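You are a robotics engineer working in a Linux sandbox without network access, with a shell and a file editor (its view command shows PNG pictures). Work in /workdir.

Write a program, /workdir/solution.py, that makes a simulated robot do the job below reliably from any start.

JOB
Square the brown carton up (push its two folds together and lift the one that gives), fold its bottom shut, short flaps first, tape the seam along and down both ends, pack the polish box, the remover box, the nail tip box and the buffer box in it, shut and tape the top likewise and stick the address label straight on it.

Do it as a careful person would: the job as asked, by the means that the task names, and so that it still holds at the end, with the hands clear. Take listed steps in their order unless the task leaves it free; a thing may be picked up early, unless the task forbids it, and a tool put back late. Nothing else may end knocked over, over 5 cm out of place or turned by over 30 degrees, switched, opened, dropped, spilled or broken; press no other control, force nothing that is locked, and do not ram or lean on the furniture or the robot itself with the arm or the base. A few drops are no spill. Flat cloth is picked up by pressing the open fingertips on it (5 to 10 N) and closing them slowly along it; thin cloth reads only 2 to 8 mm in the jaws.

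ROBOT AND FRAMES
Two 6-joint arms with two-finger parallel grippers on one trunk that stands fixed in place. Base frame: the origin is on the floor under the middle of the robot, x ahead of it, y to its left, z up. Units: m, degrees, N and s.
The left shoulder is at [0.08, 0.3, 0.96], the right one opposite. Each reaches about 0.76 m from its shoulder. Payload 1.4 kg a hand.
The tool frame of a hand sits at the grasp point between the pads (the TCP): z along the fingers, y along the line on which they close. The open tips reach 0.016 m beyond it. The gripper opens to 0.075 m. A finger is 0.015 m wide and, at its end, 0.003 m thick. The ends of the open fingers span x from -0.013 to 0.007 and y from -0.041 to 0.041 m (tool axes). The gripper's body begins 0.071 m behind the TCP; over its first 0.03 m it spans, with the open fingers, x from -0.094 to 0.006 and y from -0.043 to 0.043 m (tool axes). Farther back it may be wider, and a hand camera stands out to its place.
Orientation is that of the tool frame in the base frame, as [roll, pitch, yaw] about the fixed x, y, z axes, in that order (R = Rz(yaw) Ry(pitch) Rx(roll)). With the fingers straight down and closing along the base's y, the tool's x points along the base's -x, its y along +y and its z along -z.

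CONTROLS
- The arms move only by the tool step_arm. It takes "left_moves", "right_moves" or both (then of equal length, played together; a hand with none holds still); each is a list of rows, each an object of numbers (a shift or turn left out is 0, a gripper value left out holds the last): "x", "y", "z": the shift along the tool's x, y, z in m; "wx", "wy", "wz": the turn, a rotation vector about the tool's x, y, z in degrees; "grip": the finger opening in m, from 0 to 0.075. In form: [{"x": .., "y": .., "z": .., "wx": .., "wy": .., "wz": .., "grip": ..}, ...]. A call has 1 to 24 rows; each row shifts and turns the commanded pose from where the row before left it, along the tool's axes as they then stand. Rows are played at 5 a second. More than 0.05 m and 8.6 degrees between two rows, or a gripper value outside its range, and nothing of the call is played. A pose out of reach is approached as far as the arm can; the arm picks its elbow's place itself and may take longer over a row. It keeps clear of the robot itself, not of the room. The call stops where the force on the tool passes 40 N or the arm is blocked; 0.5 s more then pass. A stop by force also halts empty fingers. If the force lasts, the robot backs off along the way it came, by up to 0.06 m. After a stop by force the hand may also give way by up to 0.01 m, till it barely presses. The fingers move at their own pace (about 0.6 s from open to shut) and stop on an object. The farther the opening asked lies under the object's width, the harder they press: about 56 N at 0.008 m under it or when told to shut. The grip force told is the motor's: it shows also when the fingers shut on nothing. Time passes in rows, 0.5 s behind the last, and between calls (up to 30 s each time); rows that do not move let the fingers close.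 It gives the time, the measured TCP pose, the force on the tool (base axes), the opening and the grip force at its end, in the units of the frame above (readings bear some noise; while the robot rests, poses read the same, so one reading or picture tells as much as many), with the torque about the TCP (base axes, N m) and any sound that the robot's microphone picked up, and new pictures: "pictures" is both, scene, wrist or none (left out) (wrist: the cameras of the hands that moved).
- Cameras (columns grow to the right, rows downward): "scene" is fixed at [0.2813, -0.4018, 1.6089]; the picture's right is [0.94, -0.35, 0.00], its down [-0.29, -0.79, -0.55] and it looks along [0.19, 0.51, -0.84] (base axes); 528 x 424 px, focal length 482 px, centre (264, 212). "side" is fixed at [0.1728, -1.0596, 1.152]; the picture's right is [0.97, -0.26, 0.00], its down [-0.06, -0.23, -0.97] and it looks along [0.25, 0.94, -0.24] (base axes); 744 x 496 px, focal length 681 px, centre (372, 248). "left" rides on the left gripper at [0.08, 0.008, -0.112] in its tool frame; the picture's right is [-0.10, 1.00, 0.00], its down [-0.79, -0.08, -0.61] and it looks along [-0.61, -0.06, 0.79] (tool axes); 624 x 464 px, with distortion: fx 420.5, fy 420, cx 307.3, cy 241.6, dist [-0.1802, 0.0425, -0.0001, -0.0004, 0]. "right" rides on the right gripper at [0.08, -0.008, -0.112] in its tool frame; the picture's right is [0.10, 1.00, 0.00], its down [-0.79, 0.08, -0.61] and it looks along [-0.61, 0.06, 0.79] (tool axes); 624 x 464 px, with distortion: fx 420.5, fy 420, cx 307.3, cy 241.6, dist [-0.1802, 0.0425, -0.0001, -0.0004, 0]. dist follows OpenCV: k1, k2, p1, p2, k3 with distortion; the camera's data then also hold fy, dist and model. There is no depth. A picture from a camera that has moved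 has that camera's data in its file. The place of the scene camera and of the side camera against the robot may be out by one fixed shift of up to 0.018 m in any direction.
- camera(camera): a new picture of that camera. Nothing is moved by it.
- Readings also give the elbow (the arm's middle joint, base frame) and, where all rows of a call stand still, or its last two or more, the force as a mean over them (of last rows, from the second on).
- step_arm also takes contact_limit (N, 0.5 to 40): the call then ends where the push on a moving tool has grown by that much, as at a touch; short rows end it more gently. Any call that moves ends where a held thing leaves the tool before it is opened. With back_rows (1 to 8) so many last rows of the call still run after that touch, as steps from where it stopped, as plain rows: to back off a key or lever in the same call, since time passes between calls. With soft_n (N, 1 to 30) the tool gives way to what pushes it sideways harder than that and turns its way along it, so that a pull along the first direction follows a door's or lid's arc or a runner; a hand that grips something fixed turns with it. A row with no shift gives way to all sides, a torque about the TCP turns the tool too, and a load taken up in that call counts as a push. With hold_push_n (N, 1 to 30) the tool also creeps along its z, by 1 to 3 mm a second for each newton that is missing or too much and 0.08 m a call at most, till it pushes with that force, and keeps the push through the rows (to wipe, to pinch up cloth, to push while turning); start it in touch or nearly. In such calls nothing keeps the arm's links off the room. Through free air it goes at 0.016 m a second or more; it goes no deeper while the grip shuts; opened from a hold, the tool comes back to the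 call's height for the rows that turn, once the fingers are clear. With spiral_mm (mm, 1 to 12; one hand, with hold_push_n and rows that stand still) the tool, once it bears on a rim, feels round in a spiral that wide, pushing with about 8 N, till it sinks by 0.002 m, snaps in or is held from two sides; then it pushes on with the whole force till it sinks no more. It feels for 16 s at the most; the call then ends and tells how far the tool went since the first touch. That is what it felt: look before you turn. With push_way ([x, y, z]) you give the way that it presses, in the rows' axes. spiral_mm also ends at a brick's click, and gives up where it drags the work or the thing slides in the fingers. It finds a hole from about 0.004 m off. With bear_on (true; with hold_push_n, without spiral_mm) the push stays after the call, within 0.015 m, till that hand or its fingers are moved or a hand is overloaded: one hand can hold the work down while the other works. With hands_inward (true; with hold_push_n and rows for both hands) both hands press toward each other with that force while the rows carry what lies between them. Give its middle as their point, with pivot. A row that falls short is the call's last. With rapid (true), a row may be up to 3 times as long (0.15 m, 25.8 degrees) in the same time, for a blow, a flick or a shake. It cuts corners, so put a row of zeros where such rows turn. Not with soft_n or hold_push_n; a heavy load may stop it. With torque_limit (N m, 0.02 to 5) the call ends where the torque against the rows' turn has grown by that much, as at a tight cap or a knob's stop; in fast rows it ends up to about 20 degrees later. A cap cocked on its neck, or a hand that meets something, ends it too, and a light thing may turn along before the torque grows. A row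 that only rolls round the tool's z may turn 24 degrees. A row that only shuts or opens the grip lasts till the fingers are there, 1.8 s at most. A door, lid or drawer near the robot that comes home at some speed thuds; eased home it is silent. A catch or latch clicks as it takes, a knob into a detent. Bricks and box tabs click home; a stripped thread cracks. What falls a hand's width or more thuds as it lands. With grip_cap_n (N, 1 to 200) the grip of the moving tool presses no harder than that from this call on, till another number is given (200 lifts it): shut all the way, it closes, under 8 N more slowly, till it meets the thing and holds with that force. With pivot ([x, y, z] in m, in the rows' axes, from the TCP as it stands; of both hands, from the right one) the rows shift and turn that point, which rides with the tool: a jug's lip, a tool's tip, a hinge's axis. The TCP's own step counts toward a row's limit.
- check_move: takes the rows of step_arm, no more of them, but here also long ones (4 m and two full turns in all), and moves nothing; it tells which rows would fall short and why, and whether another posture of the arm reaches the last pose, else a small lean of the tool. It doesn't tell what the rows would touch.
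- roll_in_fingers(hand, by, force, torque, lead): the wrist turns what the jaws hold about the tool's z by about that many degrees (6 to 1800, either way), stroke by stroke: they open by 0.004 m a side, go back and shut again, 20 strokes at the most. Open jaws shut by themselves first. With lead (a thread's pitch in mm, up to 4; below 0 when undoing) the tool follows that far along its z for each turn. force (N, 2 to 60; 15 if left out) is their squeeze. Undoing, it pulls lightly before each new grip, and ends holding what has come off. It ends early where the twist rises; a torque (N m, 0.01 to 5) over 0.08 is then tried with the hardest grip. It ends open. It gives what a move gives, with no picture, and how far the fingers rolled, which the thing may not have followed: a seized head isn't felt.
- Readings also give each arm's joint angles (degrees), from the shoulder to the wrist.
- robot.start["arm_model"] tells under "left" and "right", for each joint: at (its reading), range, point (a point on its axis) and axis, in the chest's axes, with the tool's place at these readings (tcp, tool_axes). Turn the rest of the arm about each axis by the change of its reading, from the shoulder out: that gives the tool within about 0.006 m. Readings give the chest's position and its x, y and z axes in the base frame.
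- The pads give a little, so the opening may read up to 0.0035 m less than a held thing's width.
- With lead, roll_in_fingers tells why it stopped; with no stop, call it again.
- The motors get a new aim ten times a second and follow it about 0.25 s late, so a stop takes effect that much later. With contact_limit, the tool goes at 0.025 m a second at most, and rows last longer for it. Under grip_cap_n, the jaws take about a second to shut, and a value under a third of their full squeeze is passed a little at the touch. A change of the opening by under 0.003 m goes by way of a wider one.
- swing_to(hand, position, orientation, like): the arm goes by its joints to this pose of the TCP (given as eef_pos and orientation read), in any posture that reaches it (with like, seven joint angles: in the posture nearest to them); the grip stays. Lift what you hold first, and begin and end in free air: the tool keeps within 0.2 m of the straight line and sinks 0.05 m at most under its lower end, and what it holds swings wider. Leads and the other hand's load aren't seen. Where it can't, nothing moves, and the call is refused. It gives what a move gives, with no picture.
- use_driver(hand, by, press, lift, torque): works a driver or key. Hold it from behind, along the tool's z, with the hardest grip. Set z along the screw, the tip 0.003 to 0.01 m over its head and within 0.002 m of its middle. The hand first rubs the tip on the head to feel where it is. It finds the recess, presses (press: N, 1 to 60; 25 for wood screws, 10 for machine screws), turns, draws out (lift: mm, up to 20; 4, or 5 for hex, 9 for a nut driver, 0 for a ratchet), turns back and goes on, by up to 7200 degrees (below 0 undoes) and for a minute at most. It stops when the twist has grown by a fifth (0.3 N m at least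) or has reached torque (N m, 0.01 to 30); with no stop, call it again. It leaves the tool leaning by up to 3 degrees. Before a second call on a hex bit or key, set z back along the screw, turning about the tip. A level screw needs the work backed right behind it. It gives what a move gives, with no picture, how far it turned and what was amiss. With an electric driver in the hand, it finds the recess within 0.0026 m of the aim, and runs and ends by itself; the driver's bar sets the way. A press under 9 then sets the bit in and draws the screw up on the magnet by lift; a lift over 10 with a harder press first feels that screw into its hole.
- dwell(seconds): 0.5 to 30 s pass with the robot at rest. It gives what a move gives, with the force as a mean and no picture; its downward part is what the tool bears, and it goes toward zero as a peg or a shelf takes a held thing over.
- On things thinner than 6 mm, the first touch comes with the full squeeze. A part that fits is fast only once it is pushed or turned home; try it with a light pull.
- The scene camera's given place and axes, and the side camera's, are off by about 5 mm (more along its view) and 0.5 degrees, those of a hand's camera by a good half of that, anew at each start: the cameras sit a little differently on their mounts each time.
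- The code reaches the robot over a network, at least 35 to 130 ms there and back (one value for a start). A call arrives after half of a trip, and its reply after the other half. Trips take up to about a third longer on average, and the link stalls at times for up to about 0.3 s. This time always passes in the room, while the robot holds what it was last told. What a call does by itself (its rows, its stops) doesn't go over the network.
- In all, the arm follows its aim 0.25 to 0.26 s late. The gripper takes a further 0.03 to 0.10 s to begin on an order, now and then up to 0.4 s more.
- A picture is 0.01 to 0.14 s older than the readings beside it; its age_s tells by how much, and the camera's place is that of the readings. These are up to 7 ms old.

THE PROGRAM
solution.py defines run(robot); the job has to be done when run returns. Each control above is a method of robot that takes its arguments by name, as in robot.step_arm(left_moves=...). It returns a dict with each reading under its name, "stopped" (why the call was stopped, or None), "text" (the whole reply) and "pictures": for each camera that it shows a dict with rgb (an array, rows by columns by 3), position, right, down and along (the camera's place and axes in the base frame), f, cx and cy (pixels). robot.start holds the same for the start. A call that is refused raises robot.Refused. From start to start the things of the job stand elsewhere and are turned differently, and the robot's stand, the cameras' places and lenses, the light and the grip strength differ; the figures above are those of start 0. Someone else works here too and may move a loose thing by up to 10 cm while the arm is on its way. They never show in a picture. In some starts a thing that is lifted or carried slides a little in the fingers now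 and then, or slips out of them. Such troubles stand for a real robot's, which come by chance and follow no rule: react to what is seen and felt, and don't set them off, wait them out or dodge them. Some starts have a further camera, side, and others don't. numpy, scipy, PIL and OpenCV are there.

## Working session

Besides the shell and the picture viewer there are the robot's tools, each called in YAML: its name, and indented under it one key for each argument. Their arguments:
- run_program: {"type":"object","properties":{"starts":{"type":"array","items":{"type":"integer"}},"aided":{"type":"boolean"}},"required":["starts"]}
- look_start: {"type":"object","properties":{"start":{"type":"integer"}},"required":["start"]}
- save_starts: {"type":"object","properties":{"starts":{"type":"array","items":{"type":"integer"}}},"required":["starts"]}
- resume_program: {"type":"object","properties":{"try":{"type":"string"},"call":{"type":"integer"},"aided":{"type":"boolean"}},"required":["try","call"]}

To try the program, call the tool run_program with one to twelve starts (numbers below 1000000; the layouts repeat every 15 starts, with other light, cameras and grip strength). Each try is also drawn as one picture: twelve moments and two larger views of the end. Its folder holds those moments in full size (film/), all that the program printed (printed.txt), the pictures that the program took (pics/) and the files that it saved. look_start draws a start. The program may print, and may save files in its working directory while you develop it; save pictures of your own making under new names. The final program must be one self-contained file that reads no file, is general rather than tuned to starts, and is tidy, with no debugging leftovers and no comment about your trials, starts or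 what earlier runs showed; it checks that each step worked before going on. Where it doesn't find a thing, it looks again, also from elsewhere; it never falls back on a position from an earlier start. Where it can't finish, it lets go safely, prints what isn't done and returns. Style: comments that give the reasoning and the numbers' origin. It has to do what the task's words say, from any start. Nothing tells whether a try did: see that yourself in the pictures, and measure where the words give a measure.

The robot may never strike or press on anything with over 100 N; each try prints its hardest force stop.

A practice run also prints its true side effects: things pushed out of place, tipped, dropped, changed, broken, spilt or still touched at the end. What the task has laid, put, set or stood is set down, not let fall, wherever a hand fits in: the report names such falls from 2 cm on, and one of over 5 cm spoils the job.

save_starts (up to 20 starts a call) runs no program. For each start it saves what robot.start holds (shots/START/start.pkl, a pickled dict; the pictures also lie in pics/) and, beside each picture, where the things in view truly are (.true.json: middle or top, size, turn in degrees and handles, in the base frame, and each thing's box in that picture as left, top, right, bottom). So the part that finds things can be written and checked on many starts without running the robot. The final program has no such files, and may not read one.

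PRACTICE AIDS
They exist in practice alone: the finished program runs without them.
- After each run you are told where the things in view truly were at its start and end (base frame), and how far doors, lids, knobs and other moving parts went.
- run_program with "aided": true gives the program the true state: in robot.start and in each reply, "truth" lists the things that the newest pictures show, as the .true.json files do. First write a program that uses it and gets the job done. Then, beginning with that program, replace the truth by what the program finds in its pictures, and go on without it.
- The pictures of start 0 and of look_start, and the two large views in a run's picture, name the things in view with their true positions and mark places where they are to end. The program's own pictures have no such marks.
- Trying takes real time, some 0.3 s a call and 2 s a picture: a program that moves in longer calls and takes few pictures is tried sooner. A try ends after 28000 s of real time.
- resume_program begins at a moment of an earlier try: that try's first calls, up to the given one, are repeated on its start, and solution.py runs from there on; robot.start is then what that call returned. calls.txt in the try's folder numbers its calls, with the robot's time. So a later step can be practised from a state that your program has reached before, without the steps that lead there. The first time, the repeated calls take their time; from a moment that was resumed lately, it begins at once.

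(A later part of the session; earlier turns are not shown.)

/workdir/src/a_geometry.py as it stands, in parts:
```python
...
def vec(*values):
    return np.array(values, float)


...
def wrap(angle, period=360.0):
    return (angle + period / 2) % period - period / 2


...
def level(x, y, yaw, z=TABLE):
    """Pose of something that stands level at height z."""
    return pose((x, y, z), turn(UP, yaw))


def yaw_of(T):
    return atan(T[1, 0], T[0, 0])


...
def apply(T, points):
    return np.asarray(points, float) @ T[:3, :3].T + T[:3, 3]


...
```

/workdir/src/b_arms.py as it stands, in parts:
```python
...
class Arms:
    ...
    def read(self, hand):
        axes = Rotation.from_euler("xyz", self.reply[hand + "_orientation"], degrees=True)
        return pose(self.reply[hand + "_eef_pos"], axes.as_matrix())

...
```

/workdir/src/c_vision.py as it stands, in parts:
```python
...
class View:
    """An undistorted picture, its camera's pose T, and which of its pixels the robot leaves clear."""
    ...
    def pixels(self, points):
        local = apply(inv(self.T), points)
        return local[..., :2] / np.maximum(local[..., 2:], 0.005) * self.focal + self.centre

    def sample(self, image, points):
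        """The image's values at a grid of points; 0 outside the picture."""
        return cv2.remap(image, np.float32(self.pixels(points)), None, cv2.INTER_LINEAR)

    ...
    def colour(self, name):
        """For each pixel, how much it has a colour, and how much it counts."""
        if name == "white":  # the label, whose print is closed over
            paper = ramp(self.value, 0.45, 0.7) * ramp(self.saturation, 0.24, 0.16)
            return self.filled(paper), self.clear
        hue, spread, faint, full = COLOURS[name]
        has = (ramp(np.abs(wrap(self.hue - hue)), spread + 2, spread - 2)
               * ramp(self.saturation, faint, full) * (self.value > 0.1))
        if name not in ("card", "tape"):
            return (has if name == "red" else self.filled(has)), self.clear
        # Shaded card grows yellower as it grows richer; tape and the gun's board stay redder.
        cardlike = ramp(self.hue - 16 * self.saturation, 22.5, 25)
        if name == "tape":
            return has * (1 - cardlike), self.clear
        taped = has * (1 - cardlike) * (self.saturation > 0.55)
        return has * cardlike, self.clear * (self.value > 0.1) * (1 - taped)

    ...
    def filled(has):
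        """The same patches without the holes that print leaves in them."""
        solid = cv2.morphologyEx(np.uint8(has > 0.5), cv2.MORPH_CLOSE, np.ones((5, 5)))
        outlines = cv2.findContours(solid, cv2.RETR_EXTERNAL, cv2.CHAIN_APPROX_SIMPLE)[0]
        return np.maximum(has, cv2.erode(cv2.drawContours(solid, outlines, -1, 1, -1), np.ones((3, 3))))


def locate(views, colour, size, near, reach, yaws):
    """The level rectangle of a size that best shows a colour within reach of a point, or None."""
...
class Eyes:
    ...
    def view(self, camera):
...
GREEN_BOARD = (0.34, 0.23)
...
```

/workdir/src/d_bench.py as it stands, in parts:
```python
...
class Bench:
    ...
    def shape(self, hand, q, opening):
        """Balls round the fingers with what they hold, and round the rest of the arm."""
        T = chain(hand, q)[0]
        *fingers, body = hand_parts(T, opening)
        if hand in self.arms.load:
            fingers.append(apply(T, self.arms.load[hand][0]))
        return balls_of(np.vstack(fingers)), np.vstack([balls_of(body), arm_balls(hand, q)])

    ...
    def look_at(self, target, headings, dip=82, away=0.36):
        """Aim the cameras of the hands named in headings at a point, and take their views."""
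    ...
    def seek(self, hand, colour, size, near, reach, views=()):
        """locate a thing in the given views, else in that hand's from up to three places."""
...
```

```bash
cd /workdir && cat src/d_bench.py
```

```text
# ---------------------------------------------------------------------------------------------
# The bench: where everything is, and how the hands get about among it.
# ---------------------------------------------------------------------------------------------

def lack(value, wanted):
    """The cost of a margin that is less than wanted."""
    return 3 * max(0.0, 1 - value / wanted) ** 2


def leaning(lean, dip):
    """Tool axes with the fingers' flat sides facing left and right, the wrist leant to the left."""
    return turn(X, -lean) @ hand_axes(0, dip)


def both(value):
    return dict.fromkeys(SIDE, value)


class Bench:
    def __init__(self, robot):
        self.arms = Arms(robot)
        self.eyes = Eyes(robot, self.arms)
        self.things = {"stand": STAND}  # cuboids to keep clear of, by name
        self.places = {}  # poses of the gun, the label and the boxes
        self.carton = None
        self.edge = None  # x of the table's front edge

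    # ----- planning

    def blocks(self, *but):
        return Blocks([part for name, parts in self.things.items() if name not in but for part in parts])

    def shape(self, hand, q, opening):
        """Balls round the fingers with what they hold, and round the rest of the arm."""
        T = chain(hand, q)[0]
        *fingers, body = hand_parts(T, opening)
        if hand in self.arms.load:
            fingers.append(apply(T, self.arms.load[hand][0]))
        return balls_of(np.vstack(fingers)), np.vstack([balls_of(body), arm_balls(hand, q)])

    def strain(self, stances, blocks, carton=None, opening=0.0):
        """How near the worst stance comes to joint limits and collisions; fingers may touch the carton."""
        costs = []
        for stance in stances:
            cost, shapes = 0.0, []
            for hand, T in stance.items():
                q = joints_for(hand, T)
                fingers, arm = self.shape(hand, np.clip(q, LOWEST, HIGHEST), opening)
                shapes.append(np.vstack([fingers, arm]))
                cost += sum(lack(room, 14) for room in np.minimum(q - LOWEST, HIGHEST - q))
                cost += lack(blocks.gap(fingers), 0.01) + lack(blocks.gap(arm), 0.02)
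                cost += lack((arm[:, 2] - arm[:, 3]).min() - TABLE, 0.02)
                cost += lack(carton.gap(arm), 0.012) if carton else 0.0
            costs.append(cost + (lack(apart(*shapes), 0.04) if len(shapes) == 2 else 0.0))
        return max(costs)

    def crowding(self, carton, overhang=0.0):
        """How near the carton comes to other things and to the table's edge."""
        corners = np.array(carton.parts())
        points = np.vstack([corners + share * (corners[:, np.arange(8) ^ 2] - corners) for share in (0, 0.33)])
        points = points.reshape(-1, 3)
        return (lack(self.blocks().gap(balls_of(points)), 0.018)
                + lack(points[:, 0].min() + overhang - self.edge, 0.035))

    def travel(self, goal, grip=None):
        """Take hands through free air: by their joints, by the lowest of some routes that is clear."""
        arms = self.arms
        blocks = Blocks(sum(self.things.values(), [cuboid(0.15, 2, -2, 2, 0, TABLE)])
                        + (self.carton.parts() if self.carton else []))

        def joints(hand, T, lift):
            return np.clip(joints_for(hand, shifted(T, lift * UP)), LOWEST, HIGHEST)

        def route(rise, drop, by_park=False):
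            stops = [[joints(hand, arms.at(hand), 0), joints(hand, arms.at(hand), rise), *[PARKED] * by_park,
                      joints(hand, T, drop), joints(hand, T, 0)] for hand, T in goal.items()]
            stops = np.array(stops).transpose(1, 0, 2)
            return np.vstack([stops[:1]] + [np.linspace(a, b, math.ceil(np.abs(b - a).max() / 6) + 1)[1:]
                                            for a, b in zip(stops, stops[1:])])

        def risk(way):
            gaps = []
            for angles in way:
                q = {hand: arms.joints(hand) for hand in SIDE} | dict(zip(goal, angles))
                shapes = {hand: np.vstack(self.shape(hand, q[hand], arms.opening(hand))) for hand in SIDE}
                gaps.append([blocks.gap(shapes[hand]) for hand in goal] + [apart(*shapes.values())])
            gaps, steps = np.array(gaps), 0.004 * np.arange(len(way))[:, None]
            # Near its ends a route can be no clearer than they are.
            wanted = np.minimum(0.035, np.minimum(gaps[0] + steps, gaps[-1] + steps[::-1]))
            return np.maximum(wanted - gaps - 0.004, 0).max() + 0.0003 * len(way)

        lifts = (0.0, 0.06, 0.14, 0.24)
        way = min([route(rise, drop) for rise in lifts for drop in lifts] + [route(0.1, 0.1, True)], key=risk)
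        arms.move(*[{hand: chain(hand, q)[0] for hand, q in zip(goal, angles)} for angles in way[1:]],
                  speed=0.24, rest=1, grip=grip)

    def park(self, *hands):
        self.travel({hand: chain(hand, PARKED)[0] for hand in hands})

    def look_at(self, target, headings, dip=82, away=0.36):
        """Aim the cameras of the hands named in headings at a point, and take their views."""
        blocks, stance = self.blocks(), {hand: self.arms.at(hand) for hand in SIDE if hand not in headings}
        carton = Blocks(self.carton.parts())
        for hand, wish in headings.items():
            aside = 0.03 * SIDE[hand] * Y * (len(headings) - 1)  # two hands each keep to their side

            def aimed(heading, pitch, roll, far):
                axes = hand_axes(heading, pitch, roll)
                return {hand: tip_pose(target + aside - far * axes @ GAZE, axes, EYE)}

            stance |= aimed(*search(lambda *p: self.strain([stance | aimed(*p)], blocks, carton, 0.075),
                                    (wish, wish - 40, wish + 40), (dip, dip - 40, dip + 30), (0, -30, 30),
                                    (away, away - 0.06, away + 0.1)))
        self.travel({hand: stance[hand] for hand in headings})
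        return self.eyes.views(*headings)

    # ----- finding things

    def find_flat_carton(self):
        """Roughly, anywhere on the table: by the fixed cameras, else by the hands' from two places."""
        for swing in (None, 25, 50):
            if swing:
                self.travel({hand: chain(hand, PARKED + vec(swing, 0, 0, 0, 0, 0))[0] for hand in SIDE})
            views = self.eyes.views(*(SIDE if swing else self.eyes.fixed))
            spot = locate(views, "card", (HEIGHT + 2 * FLAP, LENGTH + WIDTH), (0.4, 0, TABLE), 0.4,
                          range(-60, 61, 4))
            if spot is not None:
                self.carton = Carton(*spot[:2, 3], yaw_of(spot), 2, lying=True)
                return self.fit_carton(views)
        raise Trouble("the flat carton was not found")

    def fit_carton(self, views, corner=0, flaps=0, shift=0.03):
        """Bring self.carton up to date; the arguments tell how unsure its shape is. Gives the match."""
        old = self.carton
        legs = 5 * (not old.lying and min(old.lower) < 60)  # it sways when it stands on open flaps
        fit = Fit(views, "card", lambda values: Carton(*values, lying=old.lying).parts(), old.values,
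                  [shift, shift, 300 * shift, corner, *np.broadcast_to(flaps, 4), legs, 0, legs, 0])
        if fit.match > 0.6:
            self.carton = Carton(*fit.values, lying=old.lying)
        return fit.match

    def carton_views(self):
        yaw = yaw_of(self.carton.spot)
        middle = np.vstack(self.carton.parts()).mean(axis=0)
        views = self.look_at(middle, {hand: yaw - 55 * s for hand, s in SIDE.items()}, away=0.4)
        return views + self.eyes.views("scene")

    def see_carton(self, views=None, **unsure):
        """Fit the carton in the given views or in new ones; if it isn't where it was, seek it."""
        if views and self.fit_carton(views, **unsure) > 0.8:
            return
        views = self.carton_views()
        if self.fit_carton(views, **unsure) > 0.75:
            return
        yaw = yaw_of(self.carton.spot)
        size = np.ptp(apply(inv(self.carton.spot), np.vstack(self.carton.parts())), axis=0)[:2]
        spot = locate(views, "card", size, self.carton.frame[:3, 3], 0.25, yaw + np.arange(-45, 46, 5))
        if spot is not None:
            self.carton = self.carton.at(spot)
        if self.fit_carton(self.carton_views(), **unsure) < 0.7:
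            raise Trouble("the carton does not look as it should")

    def sighting(self, view):
        """The flat carton's pose in a camera's frame, and the Fit that gave it."""
        spot, parts = self.carton.spot, self.carton.at(level(0, 0, 0)).parts()

        def placed(x):
            return spot @ pose(x[:3], spin(x[3:]))

        sure = view.T[2, 3] > 1.3 or np.linalg.norm(view.T[:3, 3] - spot[:3, 3]) > 0.6
        fit = Fit([view], "card", lambda x: [apply(placed(x), part - TABLE * UP) for part in parts],
                  np.zeros(6), [0.015] * 3 + [0.5, 0.5, 1] if sure else [0.03] * 3 + [4] * 3)
        return inv(view.T) @ placed(fit.values), fit

    def calibrate(self):
        """Find the joints' offsets and the cameras' mounts that make all views of the flat carton agree."""
        arms, eyes, sights = self.arms, self.eyes, []
        middle = self.carton.spot[:3, 3]
        for hand, s in SIDE.items():
            bearing = atan(*(middle - SHOULDER[hand])[1::-1])
            for heading, dip in ((70, 100), (45, 62), (0, 105), (-10, 58), (-50, 68), (-70, 100)):
                view, = self.look_at(middle, {hand: bearing + s * heading}, dip)
                seen, fit = self.sighting(view)
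                if fit.match > 0.75:  # beside the fit's own error, play in the joints: 2 mm, 0.4 degrees
                    noise = fit.covariance + np.diag([0.002] * 3 + [0.4] * 3) ** 2
                    sights.append((hand, arms.joints(hand) - arms.offset[hand], eyes.mount[hand] @ seen,
                                   np.linalg.cholesky(np.linalg.inv(noise)).T))
            self.park(hand)
        # How far joints (degrees) and a camera's mount (m) are commonly off.
        usual = vec(0.6, 0.6, 1.0, 1.5, 1.5, 2.5, 0.003, 0.003, 0.003)

        def errors(x):
            return dict(zip(SIDE, x[3:].reshape(2, 9) * usual))

        def misfit(x):
            spot, error, terms = level(*x[:3]), errors(x), [x[3:]]
            for hand, q, seen, weight in sights:
                found = chain(hand, q + error[hand][:6])[0] @ shifted(seen, error[hand][6:])
                term = weight @ [*apply(inv(spot), found[:3, 3]), *twist(spot, found)]
                terms.append(term / (1 + term @ term / 12) ** 0.25)  # a stray sighting counts less
            return np.concatenate(terms)

        x = least_squares(misfit, [*self.carton.values[:3], *np.zeros(18)], x_scale="jac").x
        return level(*x[:3]), errors(x)

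    def survey(self):
        """Calibrate on the flat carton, again if it was moved meanwhile, and find everything else."""
        self.arms.move(grip=both(0.0), rest=1)
        self.park(*SIDE)
        self.find_flat_carton()
        for _ in range(3):
            before = self.carton.spot
            spot, errors = self.calibrate()
            self.find_flat_carton()
            if distance(before, self.carton.spot) < 0.005:
                break
        self.carton = self.carton.at(spot)
        for hand, error in errors.items():
            self.arms.offset[hand] = error[:6]
            self.eyes.mount[hand] = shifted(self.eyes.mount[hand], error[6:])
        views = self.eyes.views(*self.eyes.fixed)
        for camera, view in zip(self.eyes.fixed, views):
            seen, fit = self.sighting(view)
            if fit.match > 0.6:
                view.T = self.eyes.mount[camera] = spot @ inv(seen)
        # The boxes are for the left hand and the gun for the right: seek each on that side.
        self.find_board(views, spot[:3, 3] + 0.37 * Y)
        self.find_gun(spot[:3, 3] - 0.3 * Y, 0.3)
        self.things["gun board"] = [apply(self.places["gun"], GUN_BOARD)]
        # The gun's board lies 0.03 from the table's edge; the leaflet stands 0.38 or more behind
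        # that edge, 0.27 high and leaning back.
        self.edge = self.things["gun board"][0][:, 0].mean() - 0.2
        foot = pose((self.edge + 0.385, spot[1, 3], TABLE), turn(Y, 15))
        self.things["leaflet"] = [apply(foot, cuboid(0, 0.1, -0.3, 0.35, -0.05, 0.28))]

    def seek(self, hand, colour, size, near, reach, views=()):
        """locate a thing in the given views, else in that hand's from up to three places."""
        bearing = atan(*(near - SHOULDER[hand])[1::-1])
        for heading in (None, 0, -50, 50):
            if heading is not None:
                views = self.look_at(near, {hand: bearing + heading}, 100, 0.4)
            spot = locate(views, colour, size, near, reach, range(-90, 90, 5)) if views else None
            if spot is not None:
                return spot, views
        raise Trouble(f"nothing {colour} of the right size was found")

    @staticmethod
    def refine(views, colour, parts, spot):
        """The level pose near spot at which the parts best cover a colour, and the match."""
        def placed(x):
            return level(*x, spot[2, 3])

        fit = Fit(views, colour, lambda x: [apply(placed(x), part) for part in parts],
                  [*spot[:2, 3], yaw_of(spot)], (0.02, 0.02, 15))
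        return placed(fit.values), fit.match

    def find_board(self, views, near):
        """The green board, and on it the four boxes and the label's feeder."""
        board, _ = self.seek("left", "green", GREEN_BOARD, near, 0.3, views[:1])
        views = self.look_at(board[:3, 3], {"left": 0}, 105, 0.42)
        board, views = self.seek("left", "green", GREEN_BOARD, board[:3, 3], 0.15, views)
        for name in BOXES:
            self.find_box(name, board[:3, 3], 0.3, views)
        if np.median([apply(inv(board), self.places[name][:3, 3])[0] for name in BOXES]) > 0:
            board = board @ pose(axes=turn(UP, 180))  # the feeder is on the half without the boxes
        self.things["green board"] = [apply(board, cuboid(-0.17, 0.17, -0.115, 0.115, -0.05, 0.006))]
        self.find_label(level(*apply(board, LABEL_ON_BOARD)[:2], yaw_of(board), BOARD + 0.075), views)

    def find_box(self, name, near, reach, views):
        colour, (length, width, height) = BOXES[name]
        spot, views = self.seek("left", colour, (length, width), vec(*near[:2], BOARD + height / 2), reach, views)
        self.places[name], match = self.refine(views, colour, [box_shape(name)], shifted(spot, -height / 2 * UP))
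        self.things[name] = [apply(self.places[name], box_shape(name))]
        return match

    def find_label(self, spot, views):
        self.places["label"], match = self.refine(views, "white", [LABEL], spot)
        self.things["feeder"] = [apply(self.places["label"], FEEDER)]
        return match

    def find_gun(self, near, reach, views=()):
        """By its red parts: the hub of the roll first, then the handle beside it."""
        hub, views = self.seek("right", "red", (0.055, 0.055), vec(*near[:2], BOARD + 2 * GUN_HALF), reach, views)
        turns = [level(*hub[:2, 3], yaw, BOARD + GUN_HALF) @ pose(-HUB.mean(axis=0) * (1, 1, 0))
                 for yaw in range(-90, 91, 3)]
        along = np.array([apply(T, np.outer(np.linspace(-0.05, 0.05, 11), X)) for T in turns])
        red = sum(view.sample(view.colour("red")[0], along).sum(axis=1) for view in views)
        gun, match = self.refine(views, "red", [HANDLE, HUB], turns[int(np.argmax(red))])
        self.places["gun"] = gun
        self.things["gun"] = [apply(gun, part) for part in (
            HANDLE, cuboid(0.09, 0.194, -0.023, 0.081, -GUN_HALF, GUN_HALF),
            cuboid(0.19, 0.25, -0.045, 0.03, -GUN_HALF, GUN_HALF))]
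        return match
```

```bash
cd /workdir && cat src/e_square.py src/z_run.py dev/hook.py dev/build.py
```

```text
# ---------------------------------------------------------------------------------------------
# The job.
# ---------------------------------------------------------------------------------------------

class Job(Bench):

    # ----- squaring up

    def square_up(self):
        """Push the folds together while the right one, which gives, is lifted; then set the creases."""
        arms = self.arms
        for squeeze in (24, 27, 30, 26, 30):
            try:
                if self.carton.corner < 50:
                    self.set_creases(*self.open_folds(squeeze))
            except Trouble:
                arms.move({hand: shifted(arms.at(hand), 0.02 * s * Y + 0.05 * UP) for hand, s in SIDE.items()})
            self.see_carton(corner=30)
            if 50 < self.carton.corner < 115:
                return
        raise Trouble("the carton does not stay open")

    def folds(self, wall, corner, force, lean, left_dip, right_dip, out=0.0, up=0.0):
        """Shut fingertips on both folds; wall is a pose on the middle line of the wall that lies flat."""
        left = wall @ tip_pose((0, LENGTH / 2 + 0.001 + out, up), leaning(lean, left_dip))
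        right = wall @ tip_pose((0, -LENGTH / 2 - 0.003 - WIDTH * cos(corner) - out, WIDTH * sin(corner) - 0.003 + up),
                                leaning(3 + corner / 10, right_dip - 14 * sin(corner)))
        return {"left": pushing("left", left, -force * wall[:3, 1] - min(force, 4) * UP),
                "right": pushing("right", right, force * wall[:3, 1])}

    def open_folds(self, squeeze):
        arms = self.arms

        def lying(wall, corner):
            return Carton(*apply(wall, (0, -WIDTH / 2 * cos(corner), 0))[:2], yaw_of(wall), corner, lying=True)

        for _ in range(4):  # till the carton is still there once the hands have come
            corner, blocks = max(self.carton.corner, 2), self.blocks("gun board")
            start = self.carton.spot @ pose((0, WIDTH / 2 * cos(corner), 0))

            # The left finger leans out, so that only its tip bears, on the lower layer. Where things
            # are in the way of that, the carton is first slid aside between upright fingers.
            def cost(x, y, yaw, along, lean, first_lean, *dips):
                wall = start @ level(x, y, yaw, 0)
                return (self.strain([self.folds(start @ pose(along * X), corner, 0, first_lean, *dips, out=0.008)], blocks)
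                        + self.strain([self.folds(wall @ pose(along * X), a, 0, lean, *dips) for a in (2, 90)], blocks)
                        + max(0.0, self.crowding(lying(wall, 2), 0.08) - crowded))

            crowded = self.crowding(self.carton, 0.08)
            x, y, yaw, along, lean, first_lean, *dips = search(
                cost, (0, -0.05, 0.05), (0, -0.05, 0.05), (0, -15, 15), (0, -0.03, 0.03), (28, 18, 30),
                (15, 0, 28), (84, 62, 88), (84, 66, 88))
            grasp = start @ pose(along * X)
            self.travel(self.folds(grasp, corner, 0, first_lean, *dips, out=0.012, up=0.1), both(0.0))
            before = self.carton.spot
            self.see_carton(self.eyes.views("scene", *SIDE))
            if distance(before, self.carton.spot) < 0.008:
                break
        grasp = self.carton.spot @ inv(before) @ grasp
        arms.move(self.folds(grasp, corner, 0, first_lean, *dips, out=0.012, up=0.02), speed=0.12)
        arms.move(self.folds(grasp, corner, 0, first_lean, *dips, out=0.012, up=-0.004),
                  self.folds(grasp, corner, 4, first_lean, *dips, up=-0.003), speed=0.04)
        wall = grasp @ pose(-along * X) @ level(x, y, yaw, 0) @ pose(along * X)
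        arms.move(self.folds(wall, corner, 5, first_lean, *dips), self.folds(wall, corner, 6, lean, *dips), rest=2)

        # Nearly flat, the walls have little leverage on the creases; the force needed falls as they rise.
        def rising(*angles):
            return [self.folds(wall, max(a, corner), squeeze * min(1, 0.14 / sin(max(a, corner)) ** 1.15),
                               lean, *dips) for a in angles]

        arms.move(*rising(2.5), *rising(4, 5, 6, 7, 8), rest=3)
        arms.move(*rising(9, 10, 11, 12, 13.5, 15, 17, 20, 23, 26, 30, 35, 40), rest=2)
        if np.linalg.norm(arms.tip("left", wall) - arms.tip("right", wall)) > 0.354:  # 0.343 at 40 degrees
            arms.move(self.folds(wall, 40, 6, lean, *dips), self.folds(wall, 4, 4, lean, *dips))
            raise Trouble("the fold did not give")
        arms.move(*rising(50, 60, 75, 90))
        self.carton = lying(wall @ pose(-along * X), 90)
        return along, dips

    def set_creases(self, along, dips):
        """The walls spring back by some 50 degrees: bend them on to their stop at 135."""
        arms, blocks, start = self.arms, self.blocks(), self.carton.spot
        pad = vec(0, 0.006, -0.006)  # the finger's side, which is laid over the top right corner

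        def over(wall, corner, lean, dip, sideways=0.0, down=0.0, up=0.0):
            place = (0, -LENGTH / 2 - WIDTH * cos(corner), WIDTH * sin(corner) + 0.003 + up)
            T = wall @ tip_pose(place, leaning(lean, dip), pad)
            return {"right": pushing("right", T, sideways * wall[:3, 1] - down * UP, pad)}

        def cost(x, y, yaw, lean, dip, *new_dips):
            wall = level(x, y, yaw) @ pose(along * X)
            bent = Carton(*apply(level(x, y, yaw), (0, 0.053, 0))[:2], yaw, 135, lying=True)
            held = self.folds(wall, 90, 0, 33, *new_dips)
            return (self.strain([held, held | over(wall, 95, lean, dip), over(wall, 150, lean, dip)], blocks)
                    + self.crowding(bent, 0.06) + lack(y - self.places["gun"][1, 3] - 0.2, 0.03))

        x, y, yaw = self.carton.values[:3]
        x, y, yaw, lean, dip, *dips = search(cost, (x, x - 0.1, x + 0.05), (y - 0.1, y - 0.16, y), (yaw, -35, 35),
                                             (60, 52, 62), (55, 45, 65), (dips[0], 50, 88), (dips[1], 66, 88))
        wall = level(x, y, yaw) @ pose(along * X)
        arms.move(self.folds(wall, 90, 3, 33, *dips, up=0.002))
        arms.move(over(wall, 90, 25, dip, 3, 2), over(wall, 95, lean, dip, 3, 5), over(wall, 95, lean, dip, 2.5, 8), rest=2)
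        left = arms.at("left")
        arms.move({"left": shifted(left, 0.03 * wall[:3, 1] + 0.04 * UP)}, speed=0.1)
        self.carton = Carton(x, y, yaw, 90, lying=True)
        self.park("left")
        arms.move(*[over(wall, a, lean, dip, 0.5, 5) for a in range(105, 151, 9)], rest=12)
        arms.move(*[over(wall, a, lean, dip, 0, 1) for a in range(150, 94, -11)], over(wall, 85, 50, dip, up=0.05))
        self.carton = Carton(x, y - 0.01, yaw, 82, lying=True)

    # ----- turning over

    def tip_over(self, axle):
        """Turn the carton a quarter turn away from the robot.

        The fingertips squeeze its end walls at axle, (ahead, up) from its middle, and lift it. Its
        weight swings it round while the hands turn the same way, and it is set down on its next side.
        """
        arms, blocks, old, new = self.arms, self.blocks(), self.carton, self.carton.tipped()
        ahead, up = axle
        high = old.frame[2, 3] - TABLE + up
        low = new.frame[2, 3] - TABLE - ahead
        corners = apply(inv(old.spot), np.vstack(old.parts())) - (ahead, 0, high)
        swing = math.hypot(corners[:, 0].max(), high) + 0.012
        # While no flaps hold it square, squeezing a little askew keeps the tube from folding up.
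        askew = 0.006 * (max(*old.upper, *old.lower) < 60)

        def ends(spot, x, z, dip, lean, force=0.0, out=0.0, turned=0.0):
            stance = {}
            for hand, s in SIDE.items():
                place = vec(x, s * (END + 0.001 + out), z) - s * askew * turn(Y, turned) @ UP
                T = spot @ tip_pose(place, turn(Y, dip - 90) @ leaning(s * lean, 90))
                stance[hand] = pushing(hand, T, -s * force * spot[:3, 1])
            return stance

        first, lean = search(lambda dip, lean: self.strain([ends(old.spot, ahead, high, dip, lean, out=out)
                                                            for out in (0, 0.02)], blocks), (55, 40, 75), (40, 36, 52))

        def cost(x, y, yaw, level_dip, steep):
            spot = level(x, y, yaw)
            return self.crowding(new.at(spot), 0.05 * new.lying) + self.strain(
                [ends(spot, up, swing, level_dip, lean), ends(spot, up, swing, steep, lean),
                 ends(spot, up, low, steep, lean, out=0.025)], blocks)

        x, y, yaw = self.work_spot()
        *place, level_dip, steep = search(cost, (x + 0.04 * new.lying, x - 0.03, x + 0.1), (y, y - 0.1, y + 0.05),
                                          (yaw, yaw - 20, yaw + 20), (43, 30, 60), (88, 65, 90))
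        spot = level(*place)
        self.travel(ends(old.spot, ahead, high + 0.03, first, lean, out=0.035), both(0.0))
        arms.move(ends(old.spot, ahead, high, first, lean, out=0.015), ends(old.spot, ahead, high, first, lean),
                  ends(old.spot, ahead, high, first, lean, 11), speed=0.045, rest=3)
        arms.move(ends(old.spot, ahead, high + 0.03, first, lean, 11),
                  ends(spot, up, swing, level_dip, lean, 11, turned=45), rest=2)
        # One hand at a time: the tip that stays still slips, which lets the weight do its part.
        arms.move({"right": ends(spot, up, swing, steep, lean, 11, turned=70)["right"]},
                  ends(spot, up, swing, steep, lean, 11, turned=90), rest=2)
        arms.move(ends(spot, up, low - 0.001, steep, lean, 11, turned=90), speed=0.045, rest=2)
        arms.move(ends(spot, up, low, steep, lean, turned=90), ends(spot, up, low, steep, lean, out=0.025), speed=0.04)
        self.carton = new.at(spot)

    def work_spot(self):
        """Where both hands reach the carton best: near the robot's middle, facing between the arms."""
        x, y = search(lambda x, y: self.crowding(Carton(x, y + 0.03, -10, 90)),
                      (max(self.edge + 0.14, 0.36), self.edge + 0.13, self.edge + 0.26), (0.0, -0.3, 0.0))
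        return x, y, sum(atan(y - shoulder[1], x - shoulder[0]) for shoulder in SHOULDER.values()) / 2

    def stand_bottom_up(self):
        self.tip_over((-0.031, -0.006))
        self.see_carton(corner=15, flaps=5)


def run(robot):
    job = Job(robot)

# ======================= development harness =======================
import pickle, base64, sys, time, traceback, zlib
np.set_printoptions(precision=3, suppress=True, linewidth=200)
LOG = open("log.txt", "w")
def log(*a): print(*a, file=LOG); LOG.flush()
def where():
    f = sys._getframe(1); out = []
    while f:
        if isinstance(f.f_locals.get("self"), Bench) and f.f_code.co_name[0] != "<" and not f.f_code.co_name.startswith("_"): out.append("%s:%d" % (f.f_code.co_name, f.f_lineno))
        f = f.f_back
    return "<".join(out[:2])
class Spy:
    def __init__(s, robot):
        s.robot, s.start, s.Refused, s.n, s.truth, s.t = robot, robot.start, robot.Refused, 0, {}, 0
        s.note(robot.start)
    def note(s, r):
        s.t = r.get("time", s.t)
        for t in r.get("truth") or []: s.truth[t["name"]] = dict(t, n=s.n)
    def carton(s):
        model = {"left wall": (0, .107, 0), "right wall": (0, -.107, 0), "back wall": (0, 0, .077), "": (0, 0, -.077)}
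        piv = {"%s %s flap" % (a, e): (k * x, y, z) for e, k in (("top", 1), ("bottom", -1)) for a, x, y, z in (("left", .0445, .107, 0), ("right", .0445, -.107, 0), ("front", .048, 0, -.077), ("back", .048, 0, .077))}
        A, B, txt = [], [], []
        fresh = {n[13:]: t for n, t in s.truth.items() if n.startswith("brown carton") and t["n"] >= s.moved}
        w = [t["now"] if "back" not in n else 180 - t["now"] for n, t in fresh.items() if n.endswith("wall")]
        if w: s.w = w[0]
        for n, t in sorted(fresh.items(), key=lambda kv: kv[0].split()[::-1]):
            if n in model: A.append(model[n]); B.append(t["centre"])
            if n in piv: A.append(piv[n]); B.append(t["pivot"]); txt.append("%s%s%.0f" % (n[0], n.split()[1][0].upper(), t["now"]))
        if len(A) < 3: return None, " ".join(txt)
        A, B = np.array(A), np.array(B); A = np.column_stack([A[:, 0], A[:, 1] - A[:, 2] * cos(s.w) * .974, A[:, 2] * sin(s.w)])
        import warnings; warnings.simplefilter("ignore")
        R = Rotation.align_vectors(B - B.mean(0), A - A.mean(0))[0].as_matrix(); K = pose(B.mean(0) - R @ A.mean(0), R)
        return K, "C%s y%.0f p%.0f r%.0f w%.0f %s" % (K[:3, 3], atan(-K[0, 1], K[1, 1]), atan(-K[2, 0], K[2, 2]), math.degrees(math.asin(K[2, 1])), s.w, " ".join(txt))
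    moved, w = 0, 2
    def step_arm(s, **k):
        r = s.robot.step_arm(**k); s.n += 1; s.moved = s.n; s.note(r); a = s.job.arms; a.reply = r; txt = ""
        for h in SIDE:
            if h + "_moves" in k: txt += " %s%s e%s F%s w%.0f" % (h[0].upper(), a.tip(h, pose()), np.int32(np.round((a.read(h) - a.aim[h])[:3, 3] * 1000)), np.int32(np.round(r[h + "_ft_force"])), r[h + "_gripper_width"] * 1000)
        c = s.carton()[1]; same = c == getattr(s, "last", ""); s.last = c
        log(re.sub(r"\[ +", "[", re.sub(r"\b0\.", ".", re.sub(" +", " ", "#%d t%.0f %s%s %s %s %s" % (s.n, s.t, where(), txt, "" if same else "| " + c, "STOP " + r["stopped"][:90] if r["stopped"] else "", r.get("sound") or "")))))
        for name, cam in SNAP:
            if name in where() and cam in s.job.eyes.mount: s.camera(camera=cam)
        return r
    def camera(s, **k):
        r = s.robot.camera(**k); s.n += 1; s.note(r); return r
    def __getattr__(s, name):
        def call(**k):
            r = getattr(s.robot, name)(**k); s.n += 1; s.note(r); return r
        return call
_fit, _search, _view = Fit.__init__, search, Eyes.view
def _fit2(self, views, colour, model, guess, spread):
    t0 = time.process_time(); _fit(self, views, colour, model, guess, spread); SPY.fits = SPY.__dict__.get("fits", 0) + 1
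    name = {"red": "red tape gun", "white": "address label", **{c: n for n, (c, _) in BOXES.items()}}.get(colour); t = SPY.truth.get(name, {})
    log("   fit%d %s %s m%.2f %s %.1fs true %s" % (SPY.fits, where(), colour, self.match, " ".join(("%.3f" if abs(sp) < .2 else "%.1f") % v for v, sp in zip(self.values, spread) if sp), time.process_time() - t0,
        SPY.carton()[1] if colour == "card" else (t.get("handles", [t.get("centre")])[0], t.get("yaw"))))
    ims = []
    for v in views:
        im = v.rgb[..., ::-1].copy(); im[v.clear < .5, 0] = 120
        cv2.drawContours(im, cv2.findContours(np.uint8(v.colour(colour)[0] > .5), 1, 1)[0], -1, (0, 255, 0), 1)
        for part in model(self.values): cv2.polylines(im, [cv2.convexHull(np.int32(v.pixels(part) * 16))], True, (0, 0, 255), 1, cv2.LINE_AA, 4)
        ims.append(cv2.resize(im, (im.shape[1] * 424 // im.shape[0], 424), interpolation=cv2.INTER_AREA))
    cv2.imwrite("fit%03d.jpg" % SPY.fits, np.hstack(ims))
    pickle.dump(dict(views=[v.name for v in views], colour=colour, guess=guess, spread=spread, values=self.values), open("fit%03d.pkl" % SPY.fits, "wb"))
def _view2(self, camera):
    v = _view(self, camera); v.name = "view%03d_%s.pkl" % (SPY.n, camera)
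    pickle.dump(dict(jpg=cv2.imencode(".png", v.rgb)[1], T=v.T, focal=v.focal, centre=v.centre, clear=np.packbits(v.clear > .5), white=self.white[camera], truth=SPY.truth, K=SPY.carton()[0], at={h: self.arms.at(h) for h in SIDE}), open(v.name, "wb"))
    return v
def search(cost, *ranges):
    t0 = time.process_time(); p = _search(cost, *ranges); c = cost(*p)
    if c > .3 or "look_at" not in where(): log("   search %s %s cost %.2f%s %.1fs" % (where(), " ".join("%.3g" % v for v in p), c, " !!" * (c > 1.5), time.process_time() - t0))
    return p
Fit.__init__, Eyes.view = _fit2, _view2
def run(robot):
    global SPY
    SPY = Spy(robot)
    if STATE:
        job, SPY.n, SPY.truth, SPY.w = pickle.loads(zlib.decompress(base64.b64decode(STATE))); d = job; job = Job.__new__(Job); job.__dict__.update(d)
        for k, cls in (("arms", Arms), ("eyes", Eyes)): o = cls.__new__(cls); o.__dict__.update(d[k]); o.robot = SPY; setattr(job, k, o)
        job.eyes.arms = job.arms; job.carton = Carton(*d["carton"][0], lying=d["carton"][1])
    else: job = Job(SPY)
    SPY.job = job
    try:
        for step in STEPS:
            log("== %s (call %d)" % (step, SPY.n)); exec(step if "(" in step else "job.%s()" % step, globals(), dict(job=job))
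            d = dict(job.__dict__, carton=(job.carton.values, job.carton.lying))
            for k in ("arms", "eyes"): d[k] = {a: b for a, b in d[k].__dict__.items() if a not in ("robot", "arms")}
            d["arms"]["reply"] = {k: v for k, v in job.arms.reply.items() if k not in ("pictures", "truth", "text")}
            open("state_%s.txt" % re.sub(r"\W", "", step), "w").write("%d\n%s" % (SPY.n, base64.b64encode(zlib.compress(pickle.dumps((d, SPY.n, SPY.truth, SPY.w)))).decode()))
    except Exception as e:
        log(traceback.format_exc()[-700:]); print("FAILED", step, repr(e)[:100])
    print(SPY.carton()[1])
#!/usr/bin/env python3
"""build.py 'step;step' [state file] [snap=name:cam,..] [extra=file]  |  build.py final"""
import sys,glob,py_compile
src="".join(open(f).read() for f in sorted(glob.glob('/workdir/src/*.py')))
if sys.argv[1]!='final':
    state,snap,extra=None,[],''
    for a in sys.argv[2:]:
        if a.startswith('snap='): snap=[tuple(x.split(':')) for x in a[5:].split(',')]
        elif a.startswith('extra='): extra=open(a[6:]).read()
        else: n,state=open(a).read().split('\n'); print('resume at call',n)
    src+=open('/workdir/dev/hook.py').read()+extra+"\nSTEPS=%r\nSNAP=%r\nSTATE=%r\n"%(sys.argv[1].split(';'),snap,state)
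open('/workdir/solution.py','w').write(src); py_compile.compile('/workdir/solution.py',doraise=True)
```

```bash
cd /workdir && ls runs | tail -12; ls runs/044* | head -80; cut -c1-210 runs/044*/log.txt | grep -v travel | tail -30
```

```text
035_start0
036_start0
037_start0
038_start0
039_start0
040_start0
041_start0
042_start0
043_start0
043_start11
043_start4
044_start4
calls.txt
film
film.png
fit001.jpg
fit001.pkl
fit002.jpg
fit002.pkl
fit003.jpg
fit003.pkl
fit004.jpg
fit004.pkl
fit005.jpg
fit005.pkl
fit006.jpg
fit006.pkl
fit007.jpg
fit007.pkl
fit008.jpg
fit008.pkl
fit009.jpg
fit009.pkl
fit010.jpg
fit010.pkl
fit011.jpg
fit011.pkl
fit012.jpg
fit012.pkl
fit013.jpg
fit013.pkl
fit014.jpg
fit014.pkl
fit015.jpg
fit015.pkl
fit016.jpg
fit016.pkl
log.txt
pics
printed.txt
solution.py
view003_scene.pkl
view004_side.pkl
view006_left.pkl
view008_left.pkl
view010_left.pkl
view012_left.pkl
view014_left.pkl
view016_left.pkl
view019_right.pkl
view021_right.pkl
view023_right.pkl
view025_right.pkl
view027_right.pkl
view029_right.pkl
view031_scene.pkl
view032_side.pkl
view033_scene.pkl
view034_side.pkl
view036_left.pkl
view038_left.pkl
view040_left.pkl
#1 t2 survey:824 L[.348 .185 .948] e[0 0 0] F[0 1 0] w0 R[.259 -.083 .989] e[0 0 0] F[0 -1 1] w0 | C[.478 -.143 .747] y18 p-0 r0 w2 bB0 fB0 lB0 rB-0 fT0 lT0 
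   fit1 fit_carton:752<find_flat_carton:745 card m0.97 0.476 -0.129 18.0 0.2s true C[ 0.478 -0.142  0.746] y18 p1 r-0 w2 bB0 rB-0
   fit2 sighting:787<calibrate:799 card m0.98 -0.006 -0.036 0.005 0.1 -0.7 -5.7 0.1s true C[ 0.478 -0.143  0.746] y18 p0 r0 w2 bB0 fB0 lB0 rB-0 fT0 lT0
   fit3 sighting:787<calibrate:799 card m0.97 -0.009 -0.037 0.007 1.2 -0.5 -5.5 0.1s true C[ 0.478 -0.143  0.746] y18 p0 r0 w2 bB0 fB0 lB0 rB-0 fT0 lT0
   fit4 sighting:787<calibrate:799 card m0.99 -0.013 -0.033 0.005 -1.4 -1.4 -6.4 0.1s true C[ 0.478 -0.143  0.746] y18 p0 r0 w2 bB0 fB0 lB0 rB-0 fT0 lT0
   fit5 sighting:787<calibrate:799 card m0.99 -0.013 -0.034 0.009 -0.7 -3.1 -5.2 0.1s true C[ 0.478 -0.143  0.747] y18 p-1 r-0 w2 bB0 fB0 lB0 rB-0 bT0 fT0 lT0
   fit6 sighting:787<calibrate:799 card m1.00 -0.013 -0.025 0.003 -2.3 -1.1 -5.5 0.2s true C[ 0.478 -0.143  0.747] y18 p0 r0 w2 fB0 lB0 bT0 fT0 lT0 rT-0
   fit7 sighting:787<calibrate:799 card m1.00 -0.016 -0.027 0.003 -2.4 -0.5 -6.1 0.1s true C[ 0.478 -0.143  0.747] y18 p0 r0 w2 fB0 lB0 bT0 fT0 lT0 rT-0
   fit8 sighting:787<calibrate:799 card m0.99 -0.008 -0.009 -0.003 1.5 1.6 2.5 0.2s true C[ 0.478 -0.143  0.746] y18 p0 r0 w2 bB0 fB0 lB0 rB-0 fT0 lT0
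   fit9 sighting:787<calibrate:799 card m0.98 -0.004 -0.010 -0.010 -0.0 3.3 2.3 0.2s true C[ 0.478 -0.143  0.746] y18 p0 r0 w2 bB0 fB0 lB0 rB-0 fT0 lT0
   fit10 sighting:787<calibrate:799 card m1.00 -0.011 -0.005 -0.005 1.2 1.9 2.4 0.2s true C[ 0.478 -0.143  0.746] y18 p-0 r0 w2 bB0 fB0 lB0 rB-0 bT0 fT0
   fit11 sighting:787<calibrate:799 card m0.98 -0.004 -0.005 -0.010 0.1 1.6 1.8 0.1s true C[ 0.478 -0.142  0.746] y18 p-0 r0 w2 bB0 fB0 lB0 rB-0 bT0 rT-0
   fit12 sighting:787<calibrate:799 card m1.00 -0.007 -0.006 -0.002 1.0 0.4 2.5 0.2s true C[ 0.478 -0.142  0.746] y18 p-0 r-0 w2 bB0 fB0 rB-0 bT0 rT-0
   fit13 sighting:787<calibrate:799 card m1.00 -0.012 -0.006 -0.001 0.6 0.7 2.6 0.2s true C[ 0.478 -0.142  0.746] y18 p-0 r0 w2 bB0 fB0 rB-0 bT0 rT-0
   fit14 fit_carton:752<find_flat_carton:745 card m0.97 0.476 -0.129 18.0 0.2s true C[ 0.478 -0.142  0.746] y18 p1 r-0 w2 bB0 rB-0
   fit15 sighting:787<survey:839 card m1.00 -0.002 0.018 -0.003 -0.4 -0.1 0.2 0.2s true C[ 0.478 -0.142  0.746] y18 p1 r-0 w2 bB0 rB-0
   fit16 sighting:787<survey:839 card m0.93 0.001 0.014 -0.001 -0.4 0.1 0.0 0.2s true C[ 0.478 -0.142  0.746] y18 p1 r-0 w2 bB0 rB-0
p, globals(), dict(job=job))
                                            ~~~~^^^^^^^^^^^^^^^^^^^^^^^^^^^^^^^^^^^^^^^^^^^^^^^^^^^^^^^^^^^^^^^^^^^^^^
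  File "<string>", line 1, in <module>
  File "solution.py", line 843, in survey
    self.find_board(views, spot[:3, 3] + 0.37 * Y)
    ~~~~~~~~~~~~~~~^^^^^^^^^^^^^^^^^^^^^^^^^^^^^^^
  File "solution.py", line 875, in find_board
    board, _ = self.seek("left", "green", GREEN_BOARD, near, 0.3, views[:1])
               ~~~~~~~~~^^^^^^^^^^^^^^^^^^^^^^^^^^^^^^^^^^^^^^^^^^^^^^^^^^^^
  File "solution.py", line 861, in seek
    raise Trouble(f"nothing {colour} of the right size was found")
<run_path>.Trouble: nothing green of the right size was found
```

View /workdir/start0/pics/000_scene.png

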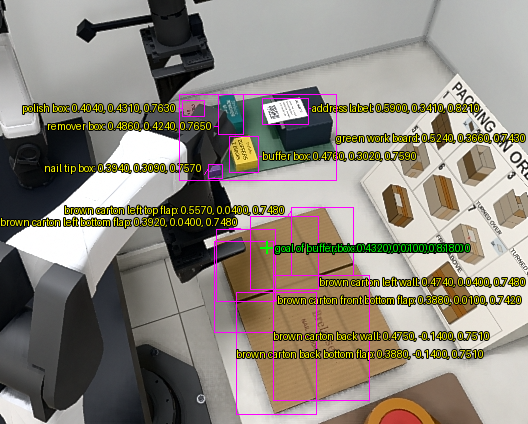

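```bash
cd /workdir && cat > dev/ld.py <<'EOF'
"""offline: load src and saved views"""
import glob,pickle,sys
exec("".join(open(f).read() for f in sorted(glob.glob('/workdir/src/*.py'))))
np.set_printoptions(precision=3, suppress=True, linewidth=200)
def load(name):
    d=pickle.load(open(name,'rb'))
    v=View(dict(rgb=cv2.imdecode(d['jpg'],1),f=d['focal'][0],fy=d['focal'][1],cx=d['centre'][0],cy=d['centre'][1]),d['T'],d['white'])
    v.clear=np.float32(np.unpackbits(d['clear'])[:v.value.size].reshape(v.value.shape)); v.d=d
    return v
def show(views,colour,out='/workdir/v/a.png',parts=(),h=424):
    ims=[]
    for v in views:
        im=v.rgb[...,::-1].copy(); im[v.clear<.5,0]=120
        if colour: cv2.drawContours(im,cv2.findContours(np.uint8(v.colour(colour)[0]>.5),1,1)[0],-1,(0,255,0),1)
        for part in parts: cv2.polylines(im,[cv2.convexHull(np.int32(v.pixels(part)*16))],True,(0,0,255),1,cv2.LINE_AA,4)
        ims.append(cv2.resize(im,(im.shape[1]*h//im.shape[0],h),interpolation=cv2.INTER_AREA))
    cv2.imwrite(out,np.hstack(ims))
EOF
python3 - <<'EOF'
exec(open('/workdir/dev/ld.py').read())
vs=[load('/workdir/runs/044_start4/'+n) for n in ('view033_scene.pkl','view036_left.pkl','view038_left.pkl')]
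show(vs,'green')
print({k:(t.get('centre'),t.get('yaw'),t.get('size')) for k,t in vs[0].d['truth'].items() if 'green' in k})
EOF
```

```text
{'green work board': ([0.558, 0.302, 0.743], -77.0, [0.23, 0.34, 0.006])}
```

View /workdir/v/a.png

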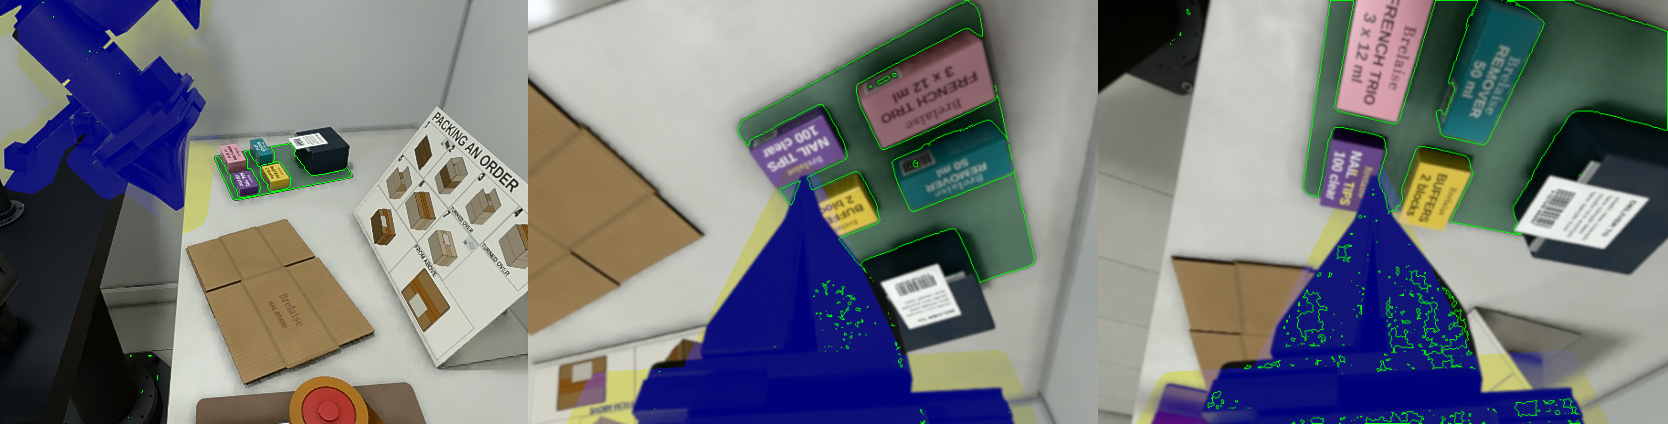

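```bash
cd /workdir && python3 - <<'EOF'
s=open('src/c_vision.py').read()
s=s.replace('''        if name not in ("card", "tape"):
            return (has if name == "red" else self.filled(has)), self.clear
''','''        if name == "green":  # the board, with all that stands on it
            solid = cv2.morphologyEx(np.uint8(has * self.clear > 0.5), cv2.MORPH_OPEN, np.ones((2, 2)))
            _, patches = cv2.connectedComponents(cv2.dilate(solid, np.ones((9, 9))))
            largest = np.bincount(patches.ravel(), solid.ravel()).argmax()
            points = cv2.findNonZero(solid * (patches == largest))
            return (has if points is None else cv2.fillConvexPoly(0 * has, cv2.convexHull(points), 1)), self.clear
        if name not in ("card", "tape"):
            return (has if name == "red" else self.filled(has)), self.clear
''')
open('src/c_vision.py','w').write(s)
EOF
cat > /tmp/t.py <<'EOF'
exec(open('/workdir/dev/ld.py').read())
import json
class R: pass
for n in range(20):
    r=R(); r.start=pickle.load(open(f'/workdir/shots/{n}/start.pkl','rb')); r.camera=lambda camera,r=r: r.start
    b=Bench(r); v=b.eyes.view('scene')
    tr={}
    for f in glob.glob(f'/workdir/shots/{n}/pics/*.true.json'):
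        j=json.load(open(f))
        for t in (j if isinstance(j,list) else j.get('things',j.get('truth'))): tr[t['name']]=t
    c=np.array(tr['brown carton']['centre']) if 'brown carton' in tr else vec(.45,-.07,.74)
    g=tr['green work board']
    s=locate([v],'green',GREEN_BOARD,vec(c[0],c[1]+.3,.746),.3,range(-90,90,5))
    vis=v.sample(v.clear,apply(level(*g['centre'][:2],g['yaw'],.746),np.stack([*np.meshgrid(np.linspace(-.11,.11,9),np.linspace(-.16,.16,9)),np.zeros((9,9))],2))).mean()
    print(n,'vis %.2f'%vis, None if s is None else (s[:2,3]-g['centre'][:2], round(wrap(yaw_of(s)-g['yaw']-90,180))))
EOF
python3 /tmp/t.py
```

```text
0 vis 0.58 (array([-0.041, -0.024]), 10)
1 vis 0.93 (array([-0.047, -0.056]), 77)
2 vis 0.58 None
3 vis 0.78 (array([0.011, 0.009]), 0)
4 vis 1.00 (array([-0.012,  0.003]), 2)
5 vis 0.78 (array([-0.019,  0.014]), 1)Traceback (most recent call last):
  File "/tmp/t.py", line 12, in <module>
    g=tr['green work board']
      ~~^^^^^^^^^^^^^^^^^^^^
KeyError: 'green work board'
```

```bash
cd /workdir && python3 - <<'EOF'
s=open('src/d_bench.py').read()
s=s.replace('''        board, _ = self.seek("left", "green", GREEN_BOARD, near, 0.3, views[:1])
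        views = self.look_at(board[:3, 3], {"left": 0}, 105, 0.42)
        board, views = self.seek("left", "green", GREEN_BOARD, board[:3, 3], 0.15, views)
''','''        board, views = self.seek("left", "green", GREEN_BOARD, near, 0.3, views[:1])
        for heading in (-35, 35):
            views = views + self.look_at(board[:3, 3], {"left": heading}, 105, 0.44)
            board, views = self.seek("left", "green", GREEN_BOARD, board[:3, 3], 0.15, views)
''')
open('src/d_bench.py','w').write(s)
EOF
dev/build.py 'survey;square_up;stand_bottom_up'
```

```text
(no output)
```

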